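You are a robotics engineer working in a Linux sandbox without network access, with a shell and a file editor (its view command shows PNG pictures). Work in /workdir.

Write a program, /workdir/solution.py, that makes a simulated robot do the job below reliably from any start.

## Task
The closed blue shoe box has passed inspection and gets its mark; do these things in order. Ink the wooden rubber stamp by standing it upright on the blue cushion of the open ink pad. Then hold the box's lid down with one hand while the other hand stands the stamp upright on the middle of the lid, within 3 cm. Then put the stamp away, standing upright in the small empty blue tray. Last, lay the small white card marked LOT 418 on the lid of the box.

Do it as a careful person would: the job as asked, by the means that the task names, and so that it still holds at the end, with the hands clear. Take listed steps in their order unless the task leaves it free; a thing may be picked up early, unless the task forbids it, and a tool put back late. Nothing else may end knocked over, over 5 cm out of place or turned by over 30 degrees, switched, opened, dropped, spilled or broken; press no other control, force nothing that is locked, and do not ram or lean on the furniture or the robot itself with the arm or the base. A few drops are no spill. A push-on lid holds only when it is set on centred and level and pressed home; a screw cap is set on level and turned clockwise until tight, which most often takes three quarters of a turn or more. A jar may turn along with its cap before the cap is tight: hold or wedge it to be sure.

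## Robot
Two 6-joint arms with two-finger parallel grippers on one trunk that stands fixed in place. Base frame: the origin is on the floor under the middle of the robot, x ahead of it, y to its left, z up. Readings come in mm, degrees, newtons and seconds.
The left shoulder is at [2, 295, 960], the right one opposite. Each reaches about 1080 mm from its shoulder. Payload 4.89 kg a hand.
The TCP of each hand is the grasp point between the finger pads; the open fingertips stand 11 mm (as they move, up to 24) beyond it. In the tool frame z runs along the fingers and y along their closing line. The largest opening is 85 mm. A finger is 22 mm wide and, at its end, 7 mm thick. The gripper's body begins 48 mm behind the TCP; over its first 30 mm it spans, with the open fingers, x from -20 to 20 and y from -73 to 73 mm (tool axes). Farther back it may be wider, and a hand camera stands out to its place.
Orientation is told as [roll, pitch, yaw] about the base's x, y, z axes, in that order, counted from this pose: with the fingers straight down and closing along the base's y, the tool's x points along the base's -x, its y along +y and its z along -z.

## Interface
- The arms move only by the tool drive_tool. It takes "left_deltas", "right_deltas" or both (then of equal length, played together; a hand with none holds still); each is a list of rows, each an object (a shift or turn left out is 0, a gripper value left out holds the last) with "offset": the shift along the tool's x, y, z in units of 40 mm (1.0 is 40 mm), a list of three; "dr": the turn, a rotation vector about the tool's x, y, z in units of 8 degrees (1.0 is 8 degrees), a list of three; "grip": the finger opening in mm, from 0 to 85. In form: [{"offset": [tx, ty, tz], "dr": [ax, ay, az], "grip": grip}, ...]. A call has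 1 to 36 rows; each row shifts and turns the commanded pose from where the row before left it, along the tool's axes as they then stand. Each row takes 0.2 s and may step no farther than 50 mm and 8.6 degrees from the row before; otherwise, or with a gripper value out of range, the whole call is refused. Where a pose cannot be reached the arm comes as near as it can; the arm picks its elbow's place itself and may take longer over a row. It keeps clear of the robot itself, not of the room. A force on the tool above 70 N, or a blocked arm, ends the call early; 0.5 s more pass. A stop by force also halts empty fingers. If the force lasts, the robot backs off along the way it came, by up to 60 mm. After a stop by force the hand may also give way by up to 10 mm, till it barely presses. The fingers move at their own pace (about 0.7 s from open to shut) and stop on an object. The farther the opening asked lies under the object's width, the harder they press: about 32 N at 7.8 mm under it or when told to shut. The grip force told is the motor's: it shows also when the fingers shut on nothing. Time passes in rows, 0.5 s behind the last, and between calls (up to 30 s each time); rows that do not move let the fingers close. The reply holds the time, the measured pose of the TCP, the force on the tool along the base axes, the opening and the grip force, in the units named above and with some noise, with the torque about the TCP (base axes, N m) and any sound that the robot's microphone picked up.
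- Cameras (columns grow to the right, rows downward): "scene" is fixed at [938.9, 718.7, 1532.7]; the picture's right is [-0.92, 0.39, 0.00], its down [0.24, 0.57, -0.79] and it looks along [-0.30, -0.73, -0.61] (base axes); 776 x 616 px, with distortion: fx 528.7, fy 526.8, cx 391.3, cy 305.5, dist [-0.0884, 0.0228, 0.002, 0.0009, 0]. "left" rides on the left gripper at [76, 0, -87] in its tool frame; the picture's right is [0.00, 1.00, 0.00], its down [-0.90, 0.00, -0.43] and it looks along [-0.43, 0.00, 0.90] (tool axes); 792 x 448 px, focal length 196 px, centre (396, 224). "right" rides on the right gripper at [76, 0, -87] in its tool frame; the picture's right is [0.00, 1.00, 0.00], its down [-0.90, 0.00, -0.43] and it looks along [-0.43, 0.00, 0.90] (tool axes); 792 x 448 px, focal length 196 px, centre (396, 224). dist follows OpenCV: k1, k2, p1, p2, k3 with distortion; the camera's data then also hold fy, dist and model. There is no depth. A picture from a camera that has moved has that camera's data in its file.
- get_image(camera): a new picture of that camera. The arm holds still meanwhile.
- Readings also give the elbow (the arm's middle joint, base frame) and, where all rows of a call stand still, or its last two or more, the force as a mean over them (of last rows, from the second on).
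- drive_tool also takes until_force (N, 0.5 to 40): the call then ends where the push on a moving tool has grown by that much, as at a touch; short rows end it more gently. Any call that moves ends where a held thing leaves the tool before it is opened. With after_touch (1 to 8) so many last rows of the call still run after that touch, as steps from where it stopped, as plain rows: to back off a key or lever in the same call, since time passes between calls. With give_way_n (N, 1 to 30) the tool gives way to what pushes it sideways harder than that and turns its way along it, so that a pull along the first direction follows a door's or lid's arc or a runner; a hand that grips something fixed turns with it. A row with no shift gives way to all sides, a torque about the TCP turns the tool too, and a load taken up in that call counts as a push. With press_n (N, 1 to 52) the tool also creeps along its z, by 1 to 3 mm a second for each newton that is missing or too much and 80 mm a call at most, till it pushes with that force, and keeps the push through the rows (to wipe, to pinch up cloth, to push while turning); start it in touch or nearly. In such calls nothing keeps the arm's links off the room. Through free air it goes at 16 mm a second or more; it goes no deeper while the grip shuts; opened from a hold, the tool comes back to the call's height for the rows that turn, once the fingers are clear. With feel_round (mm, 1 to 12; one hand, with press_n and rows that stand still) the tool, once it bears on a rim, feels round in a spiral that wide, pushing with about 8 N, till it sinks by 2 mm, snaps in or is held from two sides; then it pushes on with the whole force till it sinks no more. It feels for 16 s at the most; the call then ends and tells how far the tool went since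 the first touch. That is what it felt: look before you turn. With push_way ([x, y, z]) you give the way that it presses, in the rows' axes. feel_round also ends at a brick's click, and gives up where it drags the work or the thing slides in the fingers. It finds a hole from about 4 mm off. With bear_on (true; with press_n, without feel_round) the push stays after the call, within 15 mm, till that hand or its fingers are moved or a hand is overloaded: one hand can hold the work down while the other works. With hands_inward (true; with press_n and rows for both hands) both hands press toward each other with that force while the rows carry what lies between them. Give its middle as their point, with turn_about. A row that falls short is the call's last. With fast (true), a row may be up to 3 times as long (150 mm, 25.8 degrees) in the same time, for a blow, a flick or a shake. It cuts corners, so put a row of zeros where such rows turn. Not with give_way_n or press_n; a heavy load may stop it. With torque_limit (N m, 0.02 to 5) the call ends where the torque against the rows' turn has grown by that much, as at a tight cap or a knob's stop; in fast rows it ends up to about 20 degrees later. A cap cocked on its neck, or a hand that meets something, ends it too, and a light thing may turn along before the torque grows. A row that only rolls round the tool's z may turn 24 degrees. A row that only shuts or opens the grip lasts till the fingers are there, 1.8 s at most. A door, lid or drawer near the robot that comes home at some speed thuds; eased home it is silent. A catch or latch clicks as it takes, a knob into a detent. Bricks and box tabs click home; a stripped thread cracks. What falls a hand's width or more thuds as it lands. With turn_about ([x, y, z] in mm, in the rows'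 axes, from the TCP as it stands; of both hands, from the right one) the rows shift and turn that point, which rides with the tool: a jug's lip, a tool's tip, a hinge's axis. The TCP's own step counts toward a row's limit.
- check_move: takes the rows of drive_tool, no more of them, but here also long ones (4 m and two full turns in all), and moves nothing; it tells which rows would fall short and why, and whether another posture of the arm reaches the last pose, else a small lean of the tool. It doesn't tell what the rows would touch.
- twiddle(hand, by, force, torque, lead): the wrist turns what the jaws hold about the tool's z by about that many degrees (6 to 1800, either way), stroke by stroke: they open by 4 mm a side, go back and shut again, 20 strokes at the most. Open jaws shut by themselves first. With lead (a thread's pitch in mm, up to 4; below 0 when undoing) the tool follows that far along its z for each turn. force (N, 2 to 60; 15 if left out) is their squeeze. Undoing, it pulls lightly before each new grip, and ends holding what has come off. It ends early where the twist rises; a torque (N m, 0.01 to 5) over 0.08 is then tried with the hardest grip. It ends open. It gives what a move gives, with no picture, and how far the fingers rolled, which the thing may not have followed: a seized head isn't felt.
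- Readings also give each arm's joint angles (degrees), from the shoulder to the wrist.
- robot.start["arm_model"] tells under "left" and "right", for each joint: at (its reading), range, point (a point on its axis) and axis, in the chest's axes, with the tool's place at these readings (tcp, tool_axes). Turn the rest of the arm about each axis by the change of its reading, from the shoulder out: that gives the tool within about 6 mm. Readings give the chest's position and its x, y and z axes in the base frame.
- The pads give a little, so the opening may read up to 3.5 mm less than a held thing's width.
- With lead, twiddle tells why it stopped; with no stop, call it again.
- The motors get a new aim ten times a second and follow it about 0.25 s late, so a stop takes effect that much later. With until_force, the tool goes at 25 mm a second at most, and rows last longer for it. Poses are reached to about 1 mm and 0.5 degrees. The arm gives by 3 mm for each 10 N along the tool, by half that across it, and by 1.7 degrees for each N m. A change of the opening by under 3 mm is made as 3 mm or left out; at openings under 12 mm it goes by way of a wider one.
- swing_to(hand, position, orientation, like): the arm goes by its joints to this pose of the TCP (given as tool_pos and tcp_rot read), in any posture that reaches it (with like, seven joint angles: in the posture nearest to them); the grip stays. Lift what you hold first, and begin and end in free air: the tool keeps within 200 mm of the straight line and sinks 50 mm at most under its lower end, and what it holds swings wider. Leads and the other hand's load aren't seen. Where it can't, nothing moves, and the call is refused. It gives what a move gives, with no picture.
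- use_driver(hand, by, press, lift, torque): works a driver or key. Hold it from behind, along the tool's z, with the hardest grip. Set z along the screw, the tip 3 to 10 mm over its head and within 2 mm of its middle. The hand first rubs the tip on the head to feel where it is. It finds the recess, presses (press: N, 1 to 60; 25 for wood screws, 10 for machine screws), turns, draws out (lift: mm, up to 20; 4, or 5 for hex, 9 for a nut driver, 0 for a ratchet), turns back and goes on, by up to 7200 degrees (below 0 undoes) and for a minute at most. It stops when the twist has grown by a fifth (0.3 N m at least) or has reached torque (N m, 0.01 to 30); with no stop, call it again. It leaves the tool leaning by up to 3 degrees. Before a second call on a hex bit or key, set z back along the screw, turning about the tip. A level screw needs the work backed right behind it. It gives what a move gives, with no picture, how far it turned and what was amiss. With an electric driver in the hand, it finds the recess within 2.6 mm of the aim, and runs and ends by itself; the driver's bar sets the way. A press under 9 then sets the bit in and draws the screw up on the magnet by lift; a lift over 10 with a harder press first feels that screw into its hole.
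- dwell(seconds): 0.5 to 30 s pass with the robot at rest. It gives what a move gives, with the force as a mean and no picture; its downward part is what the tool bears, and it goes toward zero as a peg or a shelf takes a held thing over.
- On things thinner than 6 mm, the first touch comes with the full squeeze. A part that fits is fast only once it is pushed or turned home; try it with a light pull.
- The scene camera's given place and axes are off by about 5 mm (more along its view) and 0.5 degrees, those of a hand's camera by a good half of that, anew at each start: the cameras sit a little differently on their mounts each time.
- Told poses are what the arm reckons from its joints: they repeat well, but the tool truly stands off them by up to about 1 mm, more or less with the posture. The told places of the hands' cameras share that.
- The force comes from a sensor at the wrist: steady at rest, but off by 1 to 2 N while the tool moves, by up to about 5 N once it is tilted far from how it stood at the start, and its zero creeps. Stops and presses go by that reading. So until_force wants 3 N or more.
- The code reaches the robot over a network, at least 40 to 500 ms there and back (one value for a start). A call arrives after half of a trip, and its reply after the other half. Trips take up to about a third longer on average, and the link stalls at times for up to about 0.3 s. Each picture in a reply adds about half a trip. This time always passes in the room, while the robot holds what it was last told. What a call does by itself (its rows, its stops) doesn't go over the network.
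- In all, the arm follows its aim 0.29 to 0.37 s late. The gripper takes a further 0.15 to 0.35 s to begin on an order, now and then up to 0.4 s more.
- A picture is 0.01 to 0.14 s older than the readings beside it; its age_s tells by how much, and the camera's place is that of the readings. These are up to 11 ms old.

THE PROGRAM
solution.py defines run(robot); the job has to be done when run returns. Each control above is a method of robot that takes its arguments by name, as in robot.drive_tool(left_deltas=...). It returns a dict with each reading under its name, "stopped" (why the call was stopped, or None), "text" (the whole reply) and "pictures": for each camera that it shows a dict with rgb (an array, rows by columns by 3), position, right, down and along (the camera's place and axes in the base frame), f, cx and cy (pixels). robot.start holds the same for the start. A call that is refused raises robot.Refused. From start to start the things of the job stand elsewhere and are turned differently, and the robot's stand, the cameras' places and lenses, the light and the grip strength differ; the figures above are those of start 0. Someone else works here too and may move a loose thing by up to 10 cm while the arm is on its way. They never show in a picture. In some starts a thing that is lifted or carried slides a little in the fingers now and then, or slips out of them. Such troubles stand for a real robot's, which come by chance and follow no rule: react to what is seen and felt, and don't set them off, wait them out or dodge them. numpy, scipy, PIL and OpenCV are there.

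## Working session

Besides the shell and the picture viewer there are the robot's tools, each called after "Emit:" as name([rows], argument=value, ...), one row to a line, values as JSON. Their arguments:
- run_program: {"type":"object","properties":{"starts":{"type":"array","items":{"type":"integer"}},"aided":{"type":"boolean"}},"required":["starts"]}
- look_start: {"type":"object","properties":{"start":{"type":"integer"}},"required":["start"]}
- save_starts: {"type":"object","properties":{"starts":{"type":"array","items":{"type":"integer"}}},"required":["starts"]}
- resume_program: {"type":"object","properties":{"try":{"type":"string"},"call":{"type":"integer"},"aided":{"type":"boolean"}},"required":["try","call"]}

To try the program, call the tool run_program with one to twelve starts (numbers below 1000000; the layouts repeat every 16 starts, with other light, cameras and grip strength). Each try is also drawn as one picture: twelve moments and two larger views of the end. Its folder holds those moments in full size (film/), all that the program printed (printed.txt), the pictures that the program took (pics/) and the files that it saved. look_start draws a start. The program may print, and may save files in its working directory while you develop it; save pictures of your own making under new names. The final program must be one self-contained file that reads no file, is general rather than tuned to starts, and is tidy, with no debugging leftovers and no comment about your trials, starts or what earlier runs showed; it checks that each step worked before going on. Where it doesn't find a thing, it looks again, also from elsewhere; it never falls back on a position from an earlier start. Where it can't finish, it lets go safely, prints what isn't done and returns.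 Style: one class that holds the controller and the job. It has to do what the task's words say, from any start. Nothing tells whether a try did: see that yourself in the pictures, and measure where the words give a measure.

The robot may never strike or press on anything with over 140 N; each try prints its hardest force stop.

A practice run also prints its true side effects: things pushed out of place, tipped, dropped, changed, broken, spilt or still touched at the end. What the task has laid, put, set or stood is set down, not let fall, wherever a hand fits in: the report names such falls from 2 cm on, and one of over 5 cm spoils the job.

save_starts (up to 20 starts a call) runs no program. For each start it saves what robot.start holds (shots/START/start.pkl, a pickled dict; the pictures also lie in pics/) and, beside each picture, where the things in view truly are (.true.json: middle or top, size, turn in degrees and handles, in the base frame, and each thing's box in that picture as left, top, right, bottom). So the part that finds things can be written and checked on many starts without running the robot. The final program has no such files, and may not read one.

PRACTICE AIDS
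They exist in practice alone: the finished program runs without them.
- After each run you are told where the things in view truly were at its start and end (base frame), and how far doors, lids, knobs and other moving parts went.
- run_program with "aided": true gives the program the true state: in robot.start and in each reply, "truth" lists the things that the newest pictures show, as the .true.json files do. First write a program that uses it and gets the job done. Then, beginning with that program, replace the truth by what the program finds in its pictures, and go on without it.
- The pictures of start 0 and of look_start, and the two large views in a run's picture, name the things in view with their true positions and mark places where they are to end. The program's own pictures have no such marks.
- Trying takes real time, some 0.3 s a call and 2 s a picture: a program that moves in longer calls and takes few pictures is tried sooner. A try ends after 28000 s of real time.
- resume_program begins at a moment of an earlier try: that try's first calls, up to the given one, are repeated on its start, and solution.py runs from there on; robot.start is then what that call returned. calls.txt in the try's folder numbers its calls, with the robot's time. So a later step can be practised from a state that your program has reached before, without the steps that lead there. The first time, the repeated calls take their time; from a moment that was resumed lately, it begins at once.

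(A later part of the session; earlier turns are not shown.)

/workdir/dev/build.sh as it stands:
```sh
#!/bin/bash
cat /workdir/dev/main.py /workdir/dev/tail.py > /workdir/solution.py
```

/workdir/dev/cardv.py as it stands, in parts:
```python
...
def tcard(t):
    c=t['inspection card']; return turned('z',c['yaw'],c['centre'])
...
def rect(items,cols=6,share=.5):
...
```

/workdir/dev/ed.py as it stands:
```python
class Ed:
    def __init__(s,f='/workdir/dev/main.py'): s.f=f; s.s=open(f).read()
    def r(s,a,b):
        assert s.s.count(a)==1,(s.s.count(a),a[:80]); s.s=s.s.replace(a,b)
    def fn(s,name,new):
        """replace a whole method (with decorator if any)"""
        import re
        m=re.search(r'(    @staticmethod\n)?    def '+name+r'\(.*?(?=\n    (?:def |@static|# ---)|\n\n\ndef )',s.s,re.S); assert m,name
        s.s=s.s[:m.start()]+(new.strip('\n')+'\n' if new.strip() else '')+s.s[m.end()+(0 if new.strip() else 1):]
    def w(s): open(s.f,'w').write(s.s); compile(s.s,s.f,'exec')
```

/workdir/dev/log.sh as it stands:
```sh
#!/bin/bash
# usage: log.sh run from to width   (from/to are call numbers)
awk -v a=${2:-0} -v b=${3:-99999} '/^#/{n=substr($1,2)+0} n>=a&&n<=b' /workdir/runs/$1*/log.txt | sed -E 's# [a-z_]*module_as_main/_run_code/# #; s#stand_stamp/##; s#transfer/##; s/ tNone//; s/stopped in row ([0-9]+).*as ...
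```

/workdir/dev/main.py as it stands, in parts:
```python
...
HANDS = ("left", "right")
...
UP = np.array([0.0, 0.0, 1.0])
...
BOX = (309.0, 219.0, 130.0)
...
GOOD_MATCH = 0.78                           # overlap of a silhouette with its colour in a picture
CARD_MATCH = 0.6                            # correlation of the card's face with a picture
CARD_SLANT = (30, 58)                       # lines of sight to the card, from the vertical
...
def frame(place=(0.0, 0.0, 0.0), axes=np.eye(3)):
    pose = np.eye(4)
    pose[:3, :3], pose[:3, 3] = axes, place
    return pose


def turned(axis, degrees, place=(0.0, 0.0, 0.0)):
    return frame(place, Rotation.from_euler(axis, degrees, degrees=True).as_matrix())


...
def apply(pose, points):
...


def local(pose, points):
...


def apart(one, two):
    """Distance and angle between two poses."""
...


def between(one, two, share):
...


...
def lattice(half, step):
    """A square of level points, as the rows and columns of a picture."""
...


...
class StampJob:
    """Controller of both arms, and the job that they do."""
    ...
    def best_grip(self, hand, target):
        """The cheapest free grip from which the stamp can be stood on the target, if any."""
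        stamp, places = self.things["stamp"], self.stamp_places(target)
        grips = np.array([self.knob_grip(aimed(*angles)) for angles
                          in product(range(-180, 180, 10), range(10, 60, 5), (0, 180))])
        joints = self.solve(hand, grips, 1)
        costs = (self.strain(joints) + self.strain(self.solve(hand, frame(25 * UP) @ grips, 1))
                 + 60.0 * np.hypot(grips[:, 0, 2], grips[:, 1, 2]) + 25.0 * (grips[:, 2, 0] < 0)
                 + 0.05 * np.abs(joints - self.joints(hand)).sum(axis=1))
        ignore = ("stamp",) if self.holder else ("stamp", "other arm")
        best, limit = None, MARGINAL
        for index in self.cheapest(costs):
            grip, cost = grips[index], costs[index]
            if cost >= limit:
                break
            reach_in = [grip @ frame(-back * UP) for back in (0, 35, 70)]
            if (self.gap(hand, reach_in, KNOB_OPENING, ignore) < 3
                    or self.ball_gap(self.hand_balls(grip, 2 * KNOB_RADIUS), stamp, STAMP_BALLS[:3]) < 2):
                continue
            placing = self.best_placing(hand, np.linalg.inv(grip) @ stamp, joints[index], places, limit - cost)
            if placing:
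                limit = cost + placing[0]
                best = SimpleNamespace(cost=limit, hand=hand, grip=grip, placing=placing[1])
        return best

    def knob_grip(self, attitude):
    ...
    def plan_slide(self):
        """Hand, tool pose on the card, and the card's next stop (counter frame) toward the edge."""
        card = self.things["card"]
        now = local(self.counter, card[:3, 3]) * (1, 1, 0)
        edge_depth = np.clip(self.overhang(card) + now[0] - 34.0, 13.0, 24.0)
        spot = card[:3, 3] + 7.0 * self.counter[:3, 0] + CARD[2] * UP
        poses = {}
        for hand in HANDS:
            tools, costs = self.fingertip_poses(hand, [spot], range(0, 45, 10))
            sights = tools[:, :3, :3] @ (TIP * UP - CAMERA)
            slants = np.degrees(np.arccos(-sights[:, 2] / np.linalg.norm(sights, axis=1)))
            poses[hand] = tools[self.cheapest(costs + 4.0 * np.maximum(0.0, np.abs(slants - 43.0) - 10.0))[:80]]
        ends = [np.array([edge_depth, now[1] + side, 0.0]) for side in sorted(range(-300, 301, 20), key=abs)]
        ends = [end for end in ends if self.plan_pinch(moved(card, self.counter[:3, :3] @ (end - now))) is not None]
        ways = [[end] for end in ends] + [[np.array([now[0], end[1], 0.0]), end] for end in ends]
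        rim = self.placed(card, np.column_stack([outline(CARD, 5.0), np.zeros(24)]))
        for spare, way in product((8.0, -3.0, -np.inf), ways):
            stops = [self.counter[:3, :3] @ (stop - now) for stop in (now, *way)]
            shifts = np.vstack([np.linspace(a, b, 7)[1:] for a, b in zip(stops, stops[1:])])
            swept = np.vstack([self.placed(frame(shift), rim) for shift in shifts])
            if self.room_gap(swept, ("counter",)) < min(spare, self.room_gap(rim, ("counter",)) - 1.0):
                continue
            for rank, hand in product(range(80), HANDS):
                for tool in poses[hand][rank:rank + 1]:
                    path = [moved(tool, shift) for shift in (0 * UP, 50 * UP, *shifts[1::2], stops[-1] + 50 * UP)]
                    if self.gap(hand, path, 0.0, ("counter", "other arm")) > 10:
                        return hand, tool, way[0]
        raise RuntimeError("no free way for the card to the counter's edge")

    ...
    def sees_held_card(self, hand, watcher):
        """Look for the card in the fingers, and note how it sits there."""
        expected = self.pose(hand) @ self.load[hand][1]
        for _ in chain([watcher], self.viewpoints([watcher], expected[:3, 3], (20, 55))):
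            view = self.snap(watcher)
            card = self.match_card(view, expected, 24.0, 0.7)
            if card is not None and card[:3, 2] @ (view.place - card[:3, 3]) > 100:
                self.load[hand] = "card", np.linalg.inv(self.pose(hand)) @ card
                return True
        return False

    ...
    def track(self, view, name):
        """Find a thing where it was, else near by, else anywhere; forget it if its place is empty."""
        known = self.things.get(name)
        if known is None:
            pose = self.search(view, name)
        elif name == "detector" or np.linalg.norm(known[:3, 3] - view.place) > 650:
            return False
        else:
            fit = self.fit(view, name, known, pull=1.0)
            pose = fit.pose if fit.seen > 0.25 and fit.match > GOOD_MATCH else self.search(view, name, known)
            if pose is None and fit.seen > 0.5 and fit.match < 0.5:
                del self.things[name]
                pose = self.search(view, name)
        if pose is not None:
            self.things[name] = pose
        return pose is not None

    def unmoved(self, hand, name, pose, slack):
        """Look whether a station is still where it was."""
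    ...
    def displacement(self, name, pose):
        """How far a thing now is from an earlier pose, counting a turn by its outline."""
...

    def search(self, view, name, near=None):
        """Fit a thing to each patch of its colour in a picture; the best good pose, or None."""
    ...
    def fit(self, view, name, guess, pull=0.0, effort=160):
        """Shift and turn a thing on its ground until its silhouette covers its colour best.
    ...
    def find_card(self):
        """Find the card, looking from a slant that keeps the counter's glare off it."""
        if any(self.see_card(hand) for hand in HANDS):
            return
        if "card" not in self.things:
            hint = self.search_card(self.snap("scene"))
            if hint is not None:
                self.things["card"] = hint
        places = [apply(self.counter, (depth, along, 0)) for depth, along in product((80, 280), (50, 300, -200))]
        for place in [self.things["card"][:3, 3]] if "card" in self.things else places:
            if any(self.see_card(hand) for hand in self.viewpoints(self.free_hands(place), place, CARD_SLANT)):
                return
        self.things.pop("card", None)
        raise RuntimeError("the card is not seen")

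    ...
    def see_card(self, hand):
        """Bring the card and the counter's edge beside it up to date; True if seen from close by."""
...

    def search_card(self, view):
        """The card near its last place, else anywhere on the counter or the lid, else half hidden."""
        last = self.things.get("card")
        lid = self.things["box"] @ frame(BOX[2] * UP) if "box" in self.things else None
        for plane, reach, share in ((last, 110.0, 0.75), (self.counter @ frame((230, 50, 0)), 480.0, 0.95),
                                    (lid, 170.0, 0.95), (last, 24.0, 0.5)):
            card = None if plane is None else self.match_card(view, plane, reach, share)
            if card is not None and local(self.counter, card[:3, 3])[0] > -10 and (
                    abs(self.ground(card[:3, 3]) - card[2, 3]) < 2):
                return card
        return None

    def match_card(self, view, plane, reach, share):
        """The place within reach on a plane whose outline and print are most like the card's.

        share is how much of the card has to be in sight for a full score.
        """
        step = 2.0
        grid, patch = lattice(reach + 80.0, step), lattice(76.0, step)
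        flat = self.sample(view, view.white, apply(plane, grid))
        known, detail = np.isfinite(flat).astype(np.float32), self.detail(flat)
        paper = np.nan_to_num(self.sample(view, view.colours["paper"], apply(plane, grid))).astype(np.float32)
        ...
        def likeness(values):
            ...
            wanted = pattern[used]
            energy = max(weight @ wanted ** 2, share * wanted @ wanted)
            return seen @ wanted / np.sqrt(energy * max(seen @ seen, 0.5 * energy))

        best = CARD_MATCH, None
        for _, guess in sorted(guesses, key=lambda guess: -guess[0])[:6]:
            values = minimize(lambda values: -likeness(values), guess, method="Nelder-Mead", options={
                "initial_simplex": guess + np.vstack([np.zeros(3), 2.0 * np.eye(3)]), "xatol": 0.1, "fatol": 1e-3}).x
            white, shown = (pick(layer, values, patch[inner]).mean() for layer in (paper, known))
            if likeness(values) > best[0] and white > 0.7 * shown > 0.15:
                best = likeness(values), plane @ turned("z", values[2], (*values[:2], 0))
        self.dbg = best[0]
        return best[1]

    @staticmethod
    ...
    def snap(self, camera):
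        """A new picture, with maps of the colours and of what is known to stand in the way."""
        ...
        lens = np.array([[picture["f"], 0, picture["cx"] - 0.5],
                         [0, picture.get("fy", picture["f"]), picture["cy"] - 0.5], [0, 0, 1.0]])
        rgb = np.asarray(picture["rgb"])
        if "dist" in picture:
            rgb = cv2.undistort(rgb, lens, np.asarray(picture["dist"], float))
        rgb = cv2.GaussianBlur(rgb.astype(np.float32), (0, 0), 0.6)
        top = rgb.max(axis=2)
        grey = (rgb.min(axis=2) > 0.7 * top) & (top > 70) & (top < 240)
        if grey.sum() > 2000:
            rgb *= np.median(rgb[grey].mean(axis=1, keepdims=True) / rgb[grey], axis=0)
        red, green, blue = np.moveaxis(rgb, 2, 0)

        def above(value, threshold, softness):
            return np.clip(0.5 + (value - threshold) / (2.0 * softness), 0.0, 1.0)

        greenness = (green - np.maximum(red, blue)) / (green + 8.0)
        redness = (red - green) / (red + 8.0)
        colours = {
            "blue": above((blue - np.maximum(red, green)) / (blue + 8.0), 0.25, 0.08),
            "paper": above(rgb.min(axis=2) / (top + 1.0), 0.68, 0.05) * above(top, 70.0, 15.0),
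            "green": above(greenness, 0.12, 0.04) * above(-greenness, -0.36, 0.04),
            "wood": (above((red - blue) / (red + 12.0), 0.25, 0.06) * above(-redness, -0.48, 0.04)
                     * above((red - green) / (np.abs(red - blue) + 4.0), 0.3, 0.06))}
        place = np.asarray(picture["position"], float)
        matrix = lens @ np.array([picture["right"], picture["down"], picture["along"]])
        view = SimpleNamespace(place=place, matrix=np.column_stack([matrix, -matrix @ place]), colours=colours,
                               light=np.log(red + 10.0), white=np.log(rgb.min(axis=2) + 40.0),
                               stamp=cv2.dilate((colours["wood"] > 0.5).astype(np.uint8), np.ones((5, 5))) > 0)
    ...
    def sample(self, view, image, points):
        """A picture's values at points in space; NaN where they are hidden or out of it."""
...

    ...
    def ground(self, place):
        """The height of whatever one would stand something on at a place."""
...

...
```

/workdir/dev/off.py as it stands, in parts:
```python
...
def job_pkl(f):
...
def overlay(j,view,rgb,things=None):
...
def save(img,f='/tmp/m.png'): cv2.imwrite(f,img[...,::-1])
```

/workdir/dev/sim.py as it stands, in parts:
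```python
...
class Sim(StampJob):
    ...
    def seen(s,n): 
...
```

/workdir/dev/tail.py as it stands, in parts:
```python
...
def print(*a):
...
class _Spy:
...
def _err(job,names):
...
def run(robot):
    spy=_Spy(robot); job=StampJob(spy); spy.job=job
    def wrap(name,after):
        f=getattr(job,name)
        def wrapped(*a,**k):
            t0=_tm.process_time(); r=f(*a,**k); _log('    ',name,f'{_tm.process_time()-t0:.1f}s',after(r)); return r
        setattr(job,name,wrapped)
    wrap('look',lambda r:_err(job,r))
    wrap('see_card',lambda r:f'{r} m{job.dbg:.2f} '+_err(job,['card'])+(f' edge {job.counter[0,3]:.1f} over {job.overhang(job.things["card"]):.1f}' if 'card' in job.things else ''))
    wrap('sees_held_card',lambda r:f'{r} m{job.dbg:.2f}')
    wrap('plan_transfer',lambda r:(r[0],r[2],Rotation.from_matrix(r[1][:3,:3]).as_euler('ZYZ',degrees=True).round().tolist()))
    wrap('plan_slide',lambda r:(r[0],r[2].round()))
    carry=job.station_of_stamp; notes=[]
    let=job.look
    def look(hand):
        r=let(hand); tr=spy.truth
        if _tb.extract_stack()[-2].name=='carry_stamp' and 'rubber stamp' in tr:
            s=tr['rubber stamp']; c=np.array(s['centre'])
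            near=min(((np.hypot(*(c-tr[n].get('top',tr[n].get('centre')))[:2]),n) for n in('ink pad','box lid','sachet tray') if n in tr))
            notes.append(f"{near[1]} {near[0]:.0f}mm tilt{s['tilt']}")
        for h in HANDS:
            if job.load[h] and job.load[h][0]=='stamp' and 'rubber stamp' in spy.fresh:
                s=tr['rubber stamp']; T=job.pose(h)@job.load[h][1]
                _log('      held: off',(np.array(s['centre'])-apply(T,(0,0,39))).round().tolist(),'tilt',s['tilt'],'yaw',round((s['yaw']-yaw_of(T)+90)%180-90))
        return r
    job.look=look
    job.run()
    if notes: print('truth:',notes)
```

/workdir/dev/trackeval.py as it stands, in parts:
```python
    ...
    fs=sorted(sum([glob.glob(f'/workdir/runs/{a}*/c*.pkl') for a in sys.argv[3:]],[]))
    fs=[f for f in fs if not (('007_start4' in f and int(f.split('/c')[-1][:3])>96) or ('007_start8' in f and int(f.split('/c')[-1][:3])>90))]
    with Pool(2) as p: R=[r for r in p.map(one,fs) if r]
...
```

View /workdir/runs/008_start10/film.png

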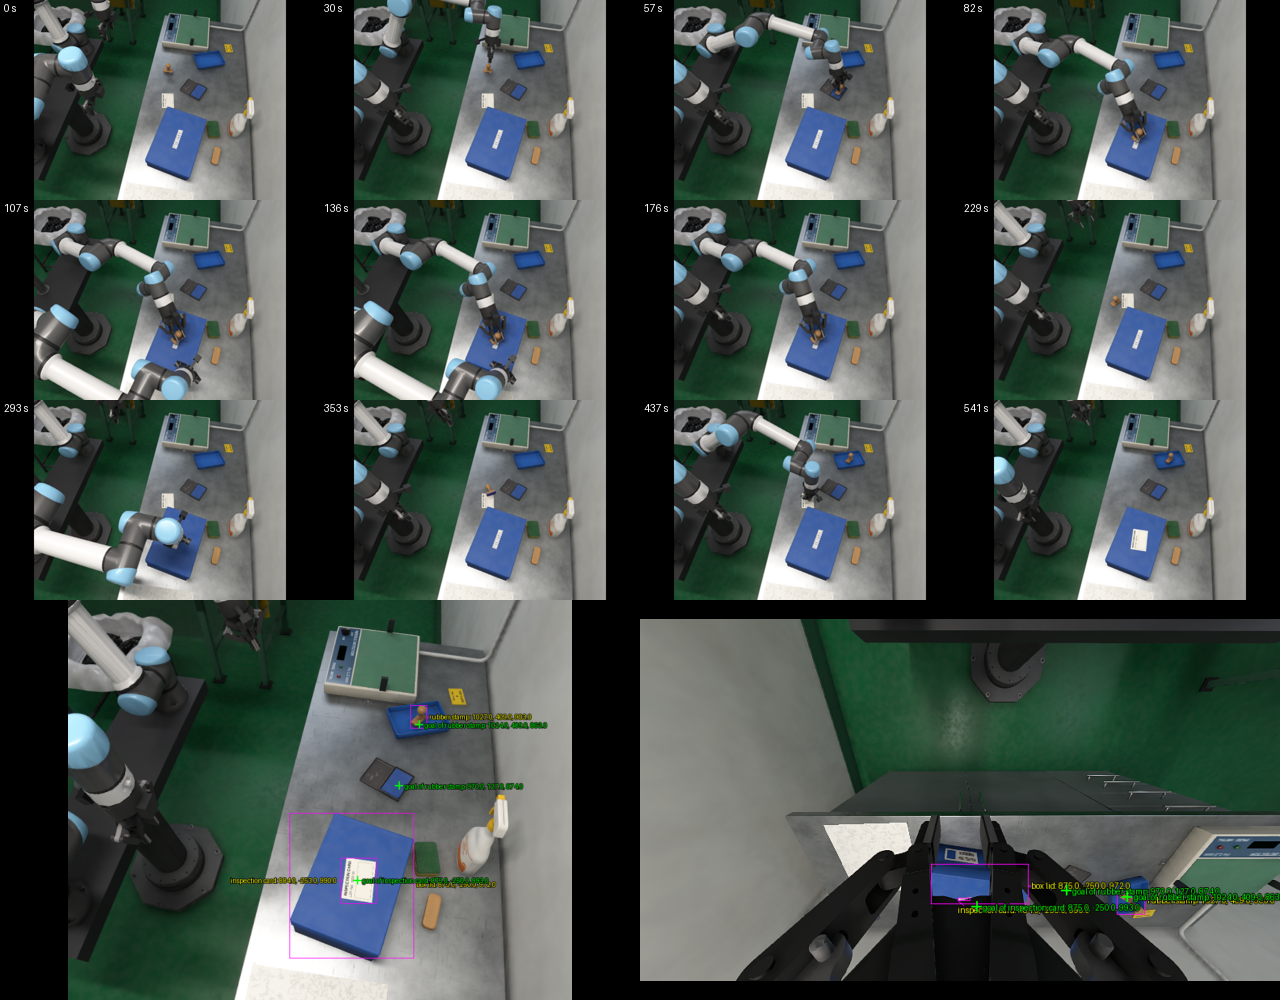

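```bash
cd /workdir/dev; ./log.sh 008_start13 66 80 190; echo; grep -n "has moved" ../runs/008_start1[25]/log.txt; ./log.sh 008_start12 72 118 170 | grep -v "^#.*see_card [lr]"
```

```text
#66 t135.4 carry_stamp/lower_stamp/touch_down/feel  l 13r p[889.7,323.1,926.7] F[-1.9,1.3,1.1] o30.8 q[-8,41,88,170,69,159] TOUCH9
#67 carry_stamp/lower_stamp/unmoved left 
     look 0.1s tray d(-4,2,-1deg); pad d(-2,2,-0deg)
      held: off [3,-1,-1] tilt 0 yaw -1
#68 t137.6 carry_stamp/let_go/set_fingers  l 2r p[889.7,323.1,926.7] F[-1.9,1.4,0.5] o62.4 q[-8,41,88,170,70,159] 
#69 t140.0 carry_stamp/let_go/glide  l 8r p[843.6,340.8,976.5] F[-2.6,0.8,-0.1] o62.0 q[-11,32,96,168,68,157] 
#70 carry_stamp left 
     look 0.1s tray d(-4,2,-1deg); pad d(-2,3,-0deg); stamp d(-2,2,2deg) true[893,322,903]
>>> done: putting the stamp away
#71 find_card/see_card left 
     see_card 0.5s True m0.61 card d(330,-38,-5deg) true[677,103,860] edge 630.9 over -339.5
>>> laying the card on the lid: no free way for the card to the counter's edge
#72 find_card/see_card left 
     see_card 0.3s True m0.61 card d(330,-38,-5deg) true[677,103,860] edge 630.7 over -339.8
>>> laying the card on the lid: no free way for the card to the counter's edge
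#73 find_card/see_card left 
     see_card 0.3s True m0.61 card d(330,-39,-5deg) true[677,103,860] edge 630.7 over -339.6
>>> laying the card on the lid: no free way for the card to the counter's edge
#74 find_card/see_card left 
     see_card 0.3s True m0.63 card d(330,-38,-5deg) true[677,103,860] edge 630.7 over -339.7
>>> laying the card on the lid: no free way for the card to the counter's edge
#75 find_card/see_card left 
     see_card 0.3s True m0.61 card d(330,-39,-5deg) true[677,103,860] edge 630.7 over -339.6
>>> laying the card on the lid: no free way for the card to the counter's edge
#76 find_card/see_card left 
     see_card 0.3s True m0.63 card d(330,-38,-5deg) true[677,103,860] edge 630.7 over -339.7
>>> laying the card on the lid: no free way for the card to the counter's edge
#77 find_card/see_card left 
     see_card 0.3s True m0.61 card d(330,-39,-5deg) true[677,103,860] edge 630.7 over -339.6
>>> laying the card on the lid: no free way for the card to the counter's edge
#78 find_card/see_card left 
     see_card 0.3s True m0.63 card d(330,-38,-5deg) true[677,103,860] edge 630.7 over -339.7
>>> laying the card on the lid: no free way for the card to the counter's edge
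#79 t181.2 clear_away/park/travel  l 15r p[500.3,299.6,1210.6] F[-0.8,0.5,-0.9] o62.0 q[-2,-18,102,104,89,128] 
>>> not done: laying the card on the lid
>>> truth: ['ink pad 2mm tilt0','box lid 0mm tilt0','sachet tray 6mm tilt0']

../runs/008_start12/log.txt:142:>>> laying the card on the lid: the card has moved
../runs/008_start15/log.txt:131:>>> laying the card on the lid: the card has moved
     see_card 0.5s False m0.88 card d(-2,-3,-1deg) true[677,-23,860] edge 576.7 over -58.9
     see_card 0.8s False m0.60 card d(-2,-3,-1deg) true[677,-23,860] edge 576.7 over -58.9
#74 t150.4 find_card/viewpoints  l 36r p[363.4,235.6,1199.9] F[1.6,0.3,-0.9] o0.0 q[17,-41,127,129,101,-131] 
#75 t156.1 find_card/viewpoints  l 25r p[476.5,26.7,974.5] F[1.9,0.2,-0.5] o0.0 q[38,20,133,211,110,-168] 
     see_card 0.3s True m0.79 card d(7,-1,-0deg) true[677,-23,860] edge 583.5 over -60.7
     plan_slide 0.1s ('left',array([ 13.,-24.,  0.]))
#77 t161.8 slide_card/make_way/park/travel  r 22r p[497.2,-299.6,1208.7] F[0.1,1.1,-0.2] o62.0 q[-3,-18,103,104,89,128] 
#78 t165.1 slide_card/travel  l 13r p[690.6,-24.2,934.6] F[-0.1,0.2,0.3] o0.0 q[25,42,64,105,90,-155] 
#79 t167.0 slide_card/touch_down/glide  l 6r p[691,-23,895.2] F[-0.6,0.3,0.5] o0.0 q[25,43,66,110,90,-155] 
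#80 t168.8 slide_card/touch_down/feel  l 7r p[690.3,-24.1,885] F[-0.2,0.9,1.4] o0.0 q[25,44,68,112,90,-154] TOUCH6
     see_card 0.3s False m0.78 card d(4,3,-0deg) true[677,-23,860] edge 583.5 over -58.1
#82 t172.0 slide_card/watch_card/viewpoints  r 10r p[554.5,-152.4,1008.3] F[0.2,1.8,-0.1] o62.0 q[0,3,134,177,58,148] 
     see_card 0.3s True m0.84 card d(3,2,-1deg) true[677,-23,860] edge 583.1 over -57.5
#84 t176.1 slide_card/press  l 15r p[621.7,-26.3,884.6] F[1.8,-0.8,5.7] o0.0 q[28,36,80,117,90,-152] 
     see_card 0.3s True m0.74 card d(2,2,0deg) true[614,-26,860] edge 583.2 over 6.4
#86 t179.0 slide_card/press  l 9r p[599.4,-25.4,884.7] F[1.1,1.6,5.1] o0.0 q[29,34,84,118,90,-151] 
     see_card 0.2s True m0.70 card d(1,1,1deg) true[593,-25,860] edge 583.4 over 28.1
#88 t181.3 slide_card/glide  l 6r p[598.6,-25.5,932.7] F[-0.2,0.2,-0.3] o0.0 q[29,32,81,113,90,-151] 
     see_card 0.3s True m0.69 card d(1,0,-0deg) true[593,-25,860] edge 583.6 over 28.6
#90 t185.6 pinch_card/park/travel  l 16r p[501.5,300.4,1209.9] F[0.7,-0.1,-0.3] o0.0 q[-2,-18,102,104,89,-132] 
#91 t191.7 pinch_card/travel/park/travel  r 27r p[440.8,-300.6,1209.9] F[0.9,0.6,0.6] o62.0 q[-2,-15,93,78,90,-3] 
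#92 t196.1 pinch_card/travel/park  r 0r p[539.9,-280.3,1180.6] F[0.4,2.3,-0.1] o62.0 q[1,-14,106,-18,-91,-90] 
#93 t197.8 pinch_card/travel/set_fingers  r 2r p[540,-280.3,1180.2] F[0.1,1.7,-0.1] o30.0 q[1,-14,106,-18,-91,-90] 
#94 t201.5 pinch_card/travel  r 15r p[486.9,-32,861.7] F[-0.3,2.1,-0.1] o30.0 q[44,32,123,66,-129,-90] 
     see_card 0.3s False m0.84 card d(2,2,-0deg) true[638,-79,860] edge 583.6 over -17.2
#96 t205.4 pinch_card/watch_card/viewpoints  l 13r p[660.1,14,1081.3] F[-0.4,0.1,0.7] o0.0 q[18,38,46,71,75,-133] 
     see_card 0.3s True m0.66 card d(2,2,0deg) true[638,-79,860] edge 584.0 over -17.0
>>> laying the card on the lid: the card has moved
     see_card 0.3s True m0.67 card d(2,2,-0deg) true[638,-79,860] edge 583.9 over -17.0
     plan_slide 0.1s ('left',array([ 13.,-77.,  0.]))
#99 t208.5 slide_card/travel  l 7r p[646.9,-77.1,934.7] F[-0.5,0.5,0.7] o0.0 q[30,41,64,105,90,-135] 
#100 t210.3 slide_card/touch_down/glide  l 6r p[646.5,-76.5,895.7] F[0.3,-0.1,0.1] o0.0 q[30,43,67,110,90,-135] 
#101 t212.3 slide_card/touch_down/feel  l 7r p[647.3,-77.2,885] F[0.1,0.4,1] o0.0 q[30,44,68,111,90,-135] TOUCH7
     see_card 1.0s False m0.60 card d(2,2,-0deg) true[638,-79,860] edge 583.9 over -17.0
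#103 t217.2 e_card/watch_card/viewpoints/park/travel  r 15r p[540.2,-280.4,1179.7] F[0.1,2.1,-0.4] o30.0 q[1,-14,106,-18,-91,-90] 
#104 t221.8 slide_card/watch_card/viewpoints/park  r 0r p[440.2,-299.8,1210.2] F[0,0.5,0.4] o30.0 q[-2,-15,93,78,90,-2] 
#105 t229.8 slide_card/watch_card/viewpoints  r 36r p[442,-83.3,1207.7] F[0.5,1.5,-0.4] o30.0 q[42,-11,118,157,125,-150] 
#106 t233.1 slide_card/watch_card/viewpoints  r 13r p[435.1,-78.2,974.1] F[-0.1,1.7,-0.3] o30.0 q[44,16,137,205,127,-154] 
     see_card 0.3s True m0.82 card d(3,-1,-0deg) true[640,-79,860] edge 580.7 over -23.1
#108 t236.2 slide_card/press  l 10r p[614.4,-75.3,885] F[1.8,0,5.3] o0.0 q[31,40,74,114,90,-134] 
     see_card 0.3s True m0.79 card d(2,-1,0deg) true[609,-78,860] edge 580.6 over 8.2
#110 t239.1 slide_card/press  l 9r p[593,-73.4,884.8] F[0.9,-0.5,4.1] o0.0 q[32,38,78,116,90,-133] 
     see_card 0.3s True m0.82 card d(2,-1,0deg) true[588,-76,860] edge 580.6 over 29.3
#112 t241.4 slide_card/glide  l 6r p[592.2,-72.9,932.1] F[-0.5,0.1,0] o0.0 q[32,35,75,110,90,-133] 
     see_card 0.3s True m0.65 card d(1,2,-1deg) true[588,-76,860] edge 583.6 over 33.6
#114 t246.0 pinch_card/park/travel  l 17r p[500.3,300.7,1209.5] F[0.6,-0.5,-0.1] o0.0 q[-3,-18,103,104,89,-133] 
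#115 t253.7 pinch_card/travel/park/travel  r 35r p[440.7,-299,1210.3] F[0.5,0.1,0.6] o30.0 q[-2,-15,93,78,90,-2] 
#116 t258.1 pinch_card/travel/park  r 0r p[540.3,-280.4,1179.4] F[0.2,1.6,-0.4] o30.0 q[1,-14,106,-18,-91,-90] 
#117 t261.6 pinch_card/travel  r 14r p[486.5,-73.9,862] F[0.3,1.3,-0.6] o30.0 q[42,31,126,67,-132,-90] 
     see_card 0.2s False m0.65 card d(3,2,0deg) true[588,-76,860] edge 583.6 over 31.6
```

```bash
cd /workdir/dev; cat > t4.py <<'E'
from cardv import *
ims=[]
for f in ['008_start10/c138_left','008_start10/c037_right','008_start10/c034_left']+[g[14:-4] for g in sorted(glob.glob('/workdir/runs/008_start13/c07[12]*.pkl'))][:1]:
    j,t,cam,rgb=job_pkl(f'/workdir/runs/{f}.pkl'); v=j.snap(cam); ims.append(overlay(j,v,rgb))
    if 'c138' in f:
        r=j.fit(v,'stamp',j.things['stamp'],1.); print(r.match,r.seen)
save(np.vstack([np.hstack(ims[:2]),np.hstack(ims[2:])]))
E
./py t4.py
```

```text
0.7705922 1.0
```

View /tmp/m.png

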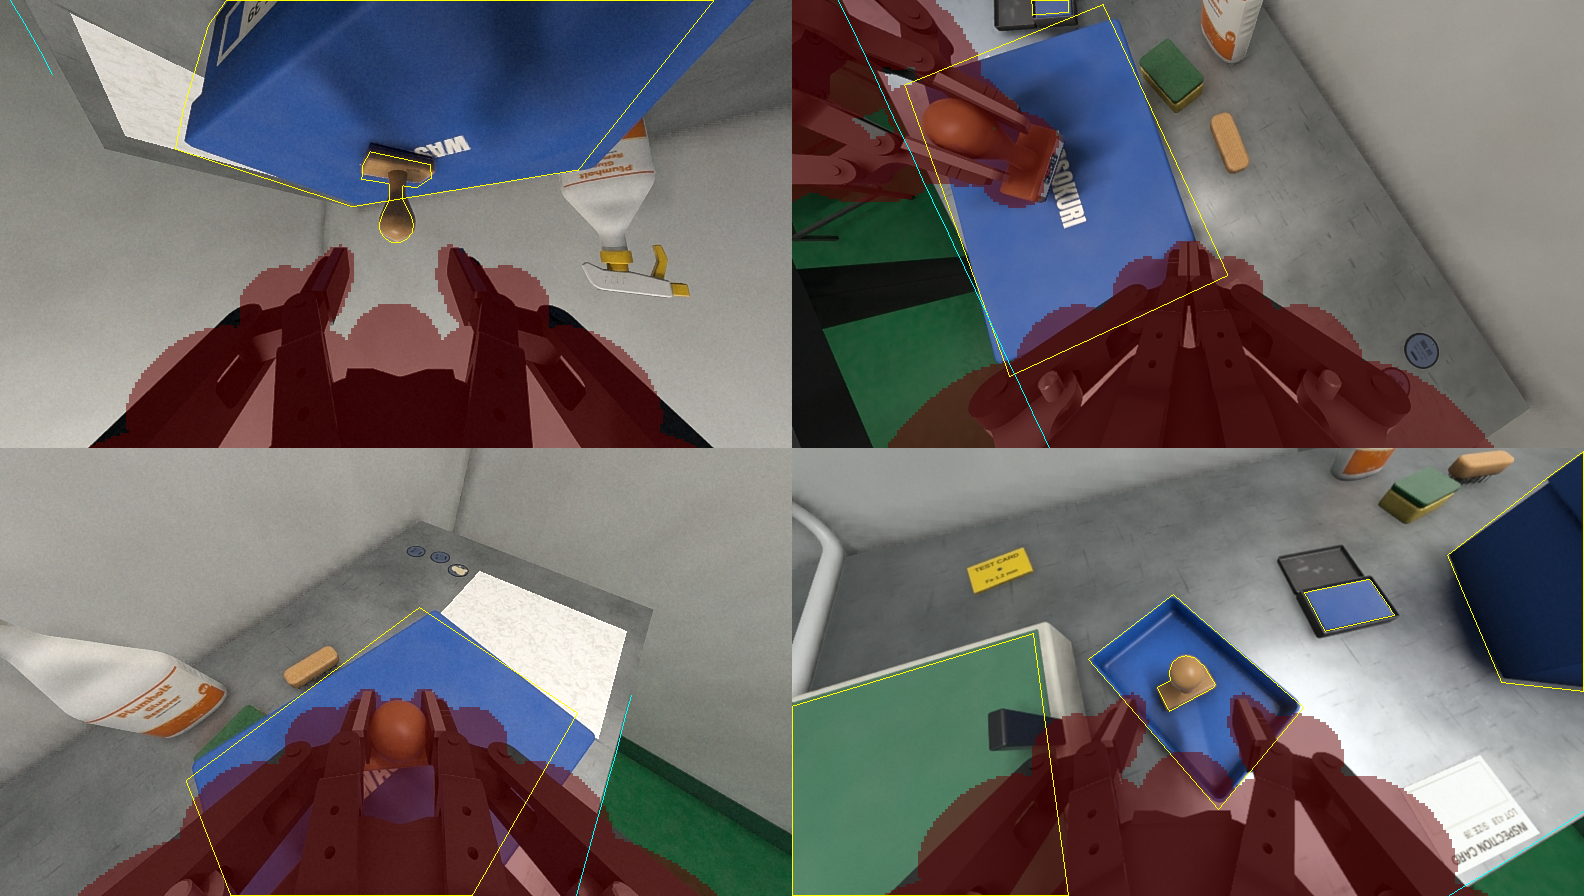

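```bash
cd /workdir/dev; cat > t5.py <<'E'
from cardv import *
from multiprocessing import Pool
def one(f):
    d=pickle.load(open(f,'rb'))
    if d['cam']=='scene' or d['counter'] is None: return
    j,t,cam,rgb=job_pkl(f); v=j.snap(cam); r=rgb.astype(np.float32); top=r.max(2); grey=(r.min(2)>.7*top)&(top>70)&(top<240); med=np.median(top[grey]); out={}
    def ratio(T):
        if np.linalg.norm(T[:3,3]-v.place)>480: return
        x=j.sample(v,top,apply(T,lattice(32,4)*(1.4,1,1)))
        if np.isfinite(x).mean()>.5: return np.nanpercentile(x,30)/med,np.nanpercentile(x,30)
    if 'inspection card' in d['fresh'] and not any(l and l[0]=='card' for l in j.load.values()): out['card']=ratio(tcard(t))
    if 'ink pad' in t:
        p=t['ink pad']; P=turned('z',p['yaw'],(*p['top'][:2],866.)); out['lid']=ratio(P@frame((0,72,0)))
    return f[14:-4],out
fs=sorted(glob.glob('/workdir/runs/00[5-8]*/c*.pkl'))
with Pool(2) as p: R=[r for r in p.map(one,fs) if r]
for k in('card','lid'):
    V=sorted([(round(float(o[k][0]),2),round(float(o[k][1])),f) for f,o in R if o.get(k)])
    print(k,len(V),np.percentile([v[0] for v in V],[0,1,5,25,50,75,95,99,100]).round(2)); print(V[:12] if k=='card' else V[-12:])
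E
./py t5.py
```

```text
card 466 [0.46 0.85 0.86 1.25 1.5  1.92 2.14 2.28 2.38]
[(0.46, 68, '006_start5/c116_right'), (0.8, 92, '008_start15/c075_left'), (0.85, 80, '007_start8/c291_right'), (0.85, 82, '007_start8/c243_right'), (0.85, 83, '007_start8/c183_right'), (0.85, 84, '007_start8/c297_right'), (0.85, 85, '007_start8/c153_right'), (0.85, 85, '007_start8/c219_right'), (0.85, 86, '007_start8/c087_right'), (0.86, 84, '007_start8/c159_right'), (0.86, 84, '007_start8/c285_right'), (0.86, 85, '007_start8/c267_right')]
lid 450 [0.16 0.4  0.46 0.58 0.62 0.65 0.73 0.85 0.96]
[(0.77, 82, '007_start7/c018_left'), (0.77, 84, '006_start5/c016_left'), (0.78, 89, '008_start13/c017_left'), (0.8, 94, '008_start13/c021_left'), (0.82, 100, '008_start13/c025_left'), (0.83, 89, '007_start7/c022_left'), (0.84, 96, '008_start10/c181_left'), (0.85, 88, '008_start10/c189_left'), (0.85, 107, '006_start5/c020_left'), (0.86, 94, '008_start10/c188_left'), (0.88, 90, '008_start10/c185_left'), (0.96, 113, '006_start5/c024_left')]
```

```bash
cd /workdir/dev; cat > e1.py <<'E'
from ed import Ed
e=Ed()
e.r('''        if grey.sum() > 2000:
            rgb *= np.median(rgb[grey].mean(axis=1, keepdims=True) / rgb[grey], axis=0)
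''','''        usual = 100.0
        if grey.sum() > 2000:
            rgb *= np.median(rgb[grey].mean(axis=1, keepdims=True) / rgb[grey], axis=0)
            usual = np.median(top[grey])
''')
e.r("* above(top, 70.0, 15.0),","* above(top / usual, 0.78, 0.06),")
e.fn('search_card','''
    def search_card(self, view):
        """The best match for the card on the counter or the lid; near its last place, even half hidden."""
        searches = [(self.counter @ frame((230, 50, 0)), 480.0, 0.95)]
        if "box" in self.things:
            searches.append((self.things["box"] @ frame(BOX[2] * UP), 170.0, 0.95))
        if "card" in self.things:
            searches += [(self.things["card"], 110.0, 0.75), (self.things["card"], 24.0, 0.5)]
        for _, card in sorted((self.match_card(view, *search) for search in searches), key=lambda match: -match[0]):
            if card is not None and local(self.counter, card[:3, 3])[0] > -10 and (
                    abs(self.ground(card[:3, 3]) - card[2, 3]) < 2):
                return card
        return None
''')
e.r('''        self.dbg = best[0]
        return best[1]
''','''        return best
''')
e.r('''"""The place within reach on a plane whose outline and print are most like the card's.''','''"""Score and pose of the place within reach on a plane that looks most like the card.''')
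e.r("card = self.match_card(view, expected, 24.0, 0.7)","_, card = self.match_card(view, expected, 24.0, 0.7)")
e.r('''        if any(self.see_card(hand) for hand in HANDS):
            return
''','''        known = "card" in self.things
        if any(self.see_card(hand) for hand in HANDS) and known:
            return
''')
e.r('''        raise RuntimeError("no free way for the card to the counter's edge")''','''        del self.things["card"]
        raise RuntimeError("no free way for the card to the counter's edge")''')
e.r('''            pose = fit.pose if fit.seen > 0.25 and fit.match > GOOD_MATCH else self.search(view, name, known)
            if pose is None and fit.seen > 0.5 and fit.match < 0.5:
                del self.things[name]
                pose = self.search(view, name)
''','''            pose = fit.pose if fit.seen > 0.25 and fit.match > GOOD_MATCH else self.search(view, name, known)
            if pose is None and fit.seen > 0.5 and fit.match > FAIR_MATCH:
                pose = fit.pose
            elif pose is None and fit.seen > 0.5 and fit.match < 0.5:
                del self.things[name]
                pose = self.search(view, name)
            if pose is not None and name == "box" and name in self.things and self.displacement(name, pose) < 25:
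                pose = between(known, pose, 0.35)       # no single view shows all of the box well
''')
e.r("CARD_MATCH = 0.6 ","FAIR_MATCH = 0.7                            # the same, for a thing that is expected there\nCARD_MATCH = 0.6 ")
e.w()
e=Ed('/workdir/dev/tail.py')
e.r("    wrap('look',lambda r:_err(job,r))\n","""    wrap('look',lambda r:_err(job,r))
    mc=job.match_card; job.dbg=[]
    def match(*a):
        r=mc(*a); job.dbg.append(f'{r[0]:.2f}'[1:] if r[1] is not None else '-'); return r
    job.match_card=match
    def dbg():
        s='/'.join(job.dbg); job.dbg=[]; return s
""")
e.s=e.s.replace("m{job.dbg:.2f}","m{dbg()}")
e.w()
E
./py e1.py; sed -i 's/X=j.match_card(v,j.things.get(.card.,T),24.,share); sc=j.dbg/sc,X=j.match_card(v,j.things.get("card",T),24.,share)/' cardv.py
cat > cardeval.py <<'E'
from cardv import *
from multiprocessing import Pool
def one(f):
    d=pickle.load(open(f,'rb'))
    if 'inspection card' not in d['truth'] or d['counter'] is None or any(l and l[0]=='card' for l in d['load'].values()): return
    j,t,cam,rgb=job_pkl(f); c=t['inspection card']; T=tcard(t)
    v=j.snap(cam); vis=np.isfinite(j.sample(v,v.white,apply(T,lattice(36,6)*(1.4,1,1)))).mean(); dist=np.linalg.norm(T[:3,3]-v.place); sl=np.degrees(np.arccos((v.place[2]-T[2,3])/dist))
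    S=[]; mc=j.match_card
    def m(*a): r=mc(*a); S.append(r); return r
    j.match_card=m; X=j.search_card(v); sc=max([s for s,p in S if p is X],default=0)
    return f[14:-4],round(float(vis),2),round(dist),round(sl),round(float(sc),2),None if X is None else round(np.linalg.norm(X[:3,3]-T[:3,3])),'inspection card' in d['fresh']
if __name__=='__main__':
    fs=sorted(sum([glob.glob(f'/workdir/runs/{a}*/c*.pkl') for a in sys.argv[1:]],[]))
    with Pool(2) as p: R=[r for r in p.map(one,fs) if r]
    V=[r for r in R if r[1]>.7 and r[2]<480]
    print(len(R),len(V),'found',sum(r[5] is not None and r[5]<15 for r in V),'scores',np.percentile([r[4] for r in V if r[5] is not None],[0,5,25,50,75]))
    print('missed:',[r[:4] for r in V if r[5] is None][:25])
    print('false:',[r for r in R if r[5] is not None and r[5]>(30 if 'scene' in r[0] else 15)])
E
time ./py cardeval.py 008
```

```text
305 118 found 87 scores [0.6   0.643 0.71  0.77  0.835]
missed: [('008_start10/c003_left', 1.0, 432, 9), ('008_start10/c104_left', 0.8, 252, 31), ('008_start10/c111_right', 0.85, 183, 23), ('008_start10/c142_left', 1.0, 433, 9), ('008_start10/c158_left', 1.0, 237, 32), ('008_start10/c161_left', 1.0, 168, 32), ('008_start10/c165_left', 1.0, 259, 20), ('008_start10/c168_left', 1.0, 436, 20), ('008_start10/c174_left', 1.0, 254, 22), ('008_start10/c177_left', 0.91, 191, 23), ('008_start10/c205_left', 0.79, 177, 25), ('008_start12/c003_left', 1.0, 447, 17), ('008_start12/c102_right', 0.88, 270, 90), ('008_start13/c003_left', 1.0, 439, 13), ('008_start13/c010_left', 1.0, 303, 39), ('008_start13/c070_left', 0.86, 370, 51), ('008_start13/c071_left', 0.85, 370, 51), ('008_start13/c072_left', 0.86, 370, 51), ('008_start13/c073_left', 0.86, 370, 51), ('008_start13/c074_left', 0.86, 370, 51), ('008_start13/c075_left',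 0.86, 370, 51), ('008_start13/c076_left', 0.86, 370, 51), ('008_start13/c078_left', 0.86, 370, 51), ('008_start15/c003_left', 1.0, 413, 7), ('008_start15/c095_right', 0.9, 306, 89)]
false: [('008_start14/c079_right', 0.16, 373, 53, 0.69, 19, True)]
real	2m42.186s
user	4m31.311s
sys	0m4.617s
```

```bash
cd /workdir/dev; cat > t1.py <<'E'
from cardv import *
rect([('008_start14',79),('008_start13',71),('008_start13',10),('008_start10',205),('008_start10',158),('008_start12',113)])
E
sed -i 's/j.things.get("card",T),24.,share/(j.things["card"] if "card" in j.things and np.linalg.norm(j.things["card"][:3,3]-T[:3,3])<40 else T),24.,share/' cardv.py; ./py t1.py; ./log.sh 008_start14 76 86 170
```

```text
#76 t150.1 slide_card/touch_down/feel  l 7r p[681.7,139.5,884.8] F[-0.3,-0.5,1.7] o0.0 q[13,32,87,119,90,148] TOUCH7
#77 slide_card/watch_card/see_card right 
     see_card 0.3s False m0.88 card d(-7,-2,-0deg) true[731,123,860] edge 629.0 over -54.5
#78 t155.0 slide_card/watch_card/viewpoints  r 18r p[469.4,139.4,974.3] F[2.8,0.1,0.7] o0.0 q[57,34,103,180,137,-142] 
#79 slide_card/watch_card/see_card right 
     see_card 1.0s True m0.69 card d(-16,-9,-1deg) true[731,123,860] edge 624.8 over -49.0
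#80 t158.2 slide_card/glide  l 6r p[681.4,138.6,934.2] F[-0.3,-0.2,0] o0.0 q[13,29,84,113,90,148] 
#81 find_card/see_card left 
     see_card 0.3s True m0.79 card d(-2,-3,0deg) true[731,123,860] edge 630.6 over -57.7
     plan_slide 0.1s ('left',array([ 13.,120.,  0.]))
#82 t163.2 slide_card/make_way/park/travel  r 18r p[498.2,-300.3,1210.1] F[1.1,0.3,-0.4] o0.0 q[-2,-18,102,104,89,-132] 
#83 t164.6 slide_card/travel  l 3r p[737.1,120.9,935.2] F[-0.9,-0.5,0.2] o0.0 q[13,37,71,108,90,148] 
#84 t166.6 slide_card/touch_down/glide  l 6r p[736.4,120.1,895.4] F[-0.2,-0.6,0.7] o0.0 q[14,39,74,113,90,149] 
#85 t168.6 slide_card/touch_down/feel  l 7r p[736,120.2,884.8] F[-1.2,-0.4,1.5] o0.0 q[13,39,75,115,90,148] TOUCH7
#86 slide_card/watch_card/see_card right 
     see_card 0.3s False m0.86 card d(-6,-2,-0deg) true[731,123,860] edge 630.6 over -53.2
```

View /tmp/m.png

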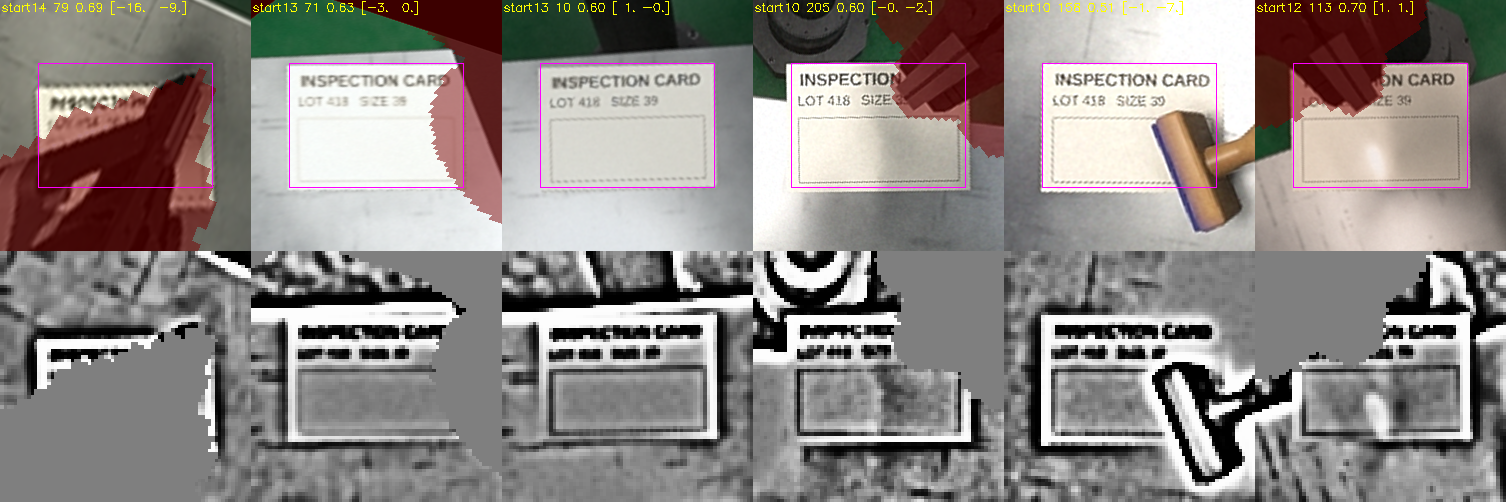

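```bash
cd /workdir/dev; cat > t6.py <<'E'
from cardv import *
from multiprocessing import Pool
import main, inspect, textwrap
src=textwrap.dedent(inspect.getsource(StampJob.match_card))
src=src.replace("        if likeness(values) > best[0] and white","        if white > 0.7 * shown > 0.15: CANDS.append((likeness(values), plane @ turned('z', values[2], (*values[:2], 0))))\n        if likeness(values) > best[0] and white")
main.CANDS=[]; exec(src,main.__dict__); StampJob.match_card=main.match_card
def one(f):
    d=pickle.load(open(f,'rb'))
    if 'inspection card' not in d['truth'] or d['counter'] is None or d['cam']=='scene' or any(l and l[0]=='card' for l in d['load'].values()): return []
    j,t,cam,rgb=job_pkl(f); T=tcard(t); v=j.snap(cam); main.CANDS.clear(); j.search_card(v); out=[]; seen=[]
    for sc,X in sorted(main.CANDS,key=lambda c:-c[0]):
        if sc<.35 or any(apart(X,Y)[0]<2 and apart(X,Y)[1]<2 for Y in seen) or np.linalg.norm(X[:3,3]-v.place)>480: continue
        if abs(j.ground(X[:3,3])-X[2,3])>2 or local(j.counter,X[:3,3])[0]<-10: continue
        seen.append(X); crop=j.sample(v,v.white,apply(X,lattice(60,1.)))
        out.append((f[14:-4],float(sc),apart(X,T),np.linalg.norm(X[:3,3]-v.place),crop.astype(np.float16)))
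    return out
fs=sorted(glob.glob('/workdir/runs/00[578]*/c*.pkl'))
fs=[f for f in fs if not (('007_start4' in f and int(f.split('/c')[-1][:3])>96) or ('007_start8' in f and int(f.split('/c')[-1][:3])>90))]
with Pool(2) as p: R=sum(p.map(one,fs),[])
pickle.dump(R,open('/tmp/cands.pkl','wb')); print(len(fs),len(R))
E
time ./py t6.py
```

```text
662 1228
real	3m10.757s
user	6m11.643s
sys	0m6.589s
```

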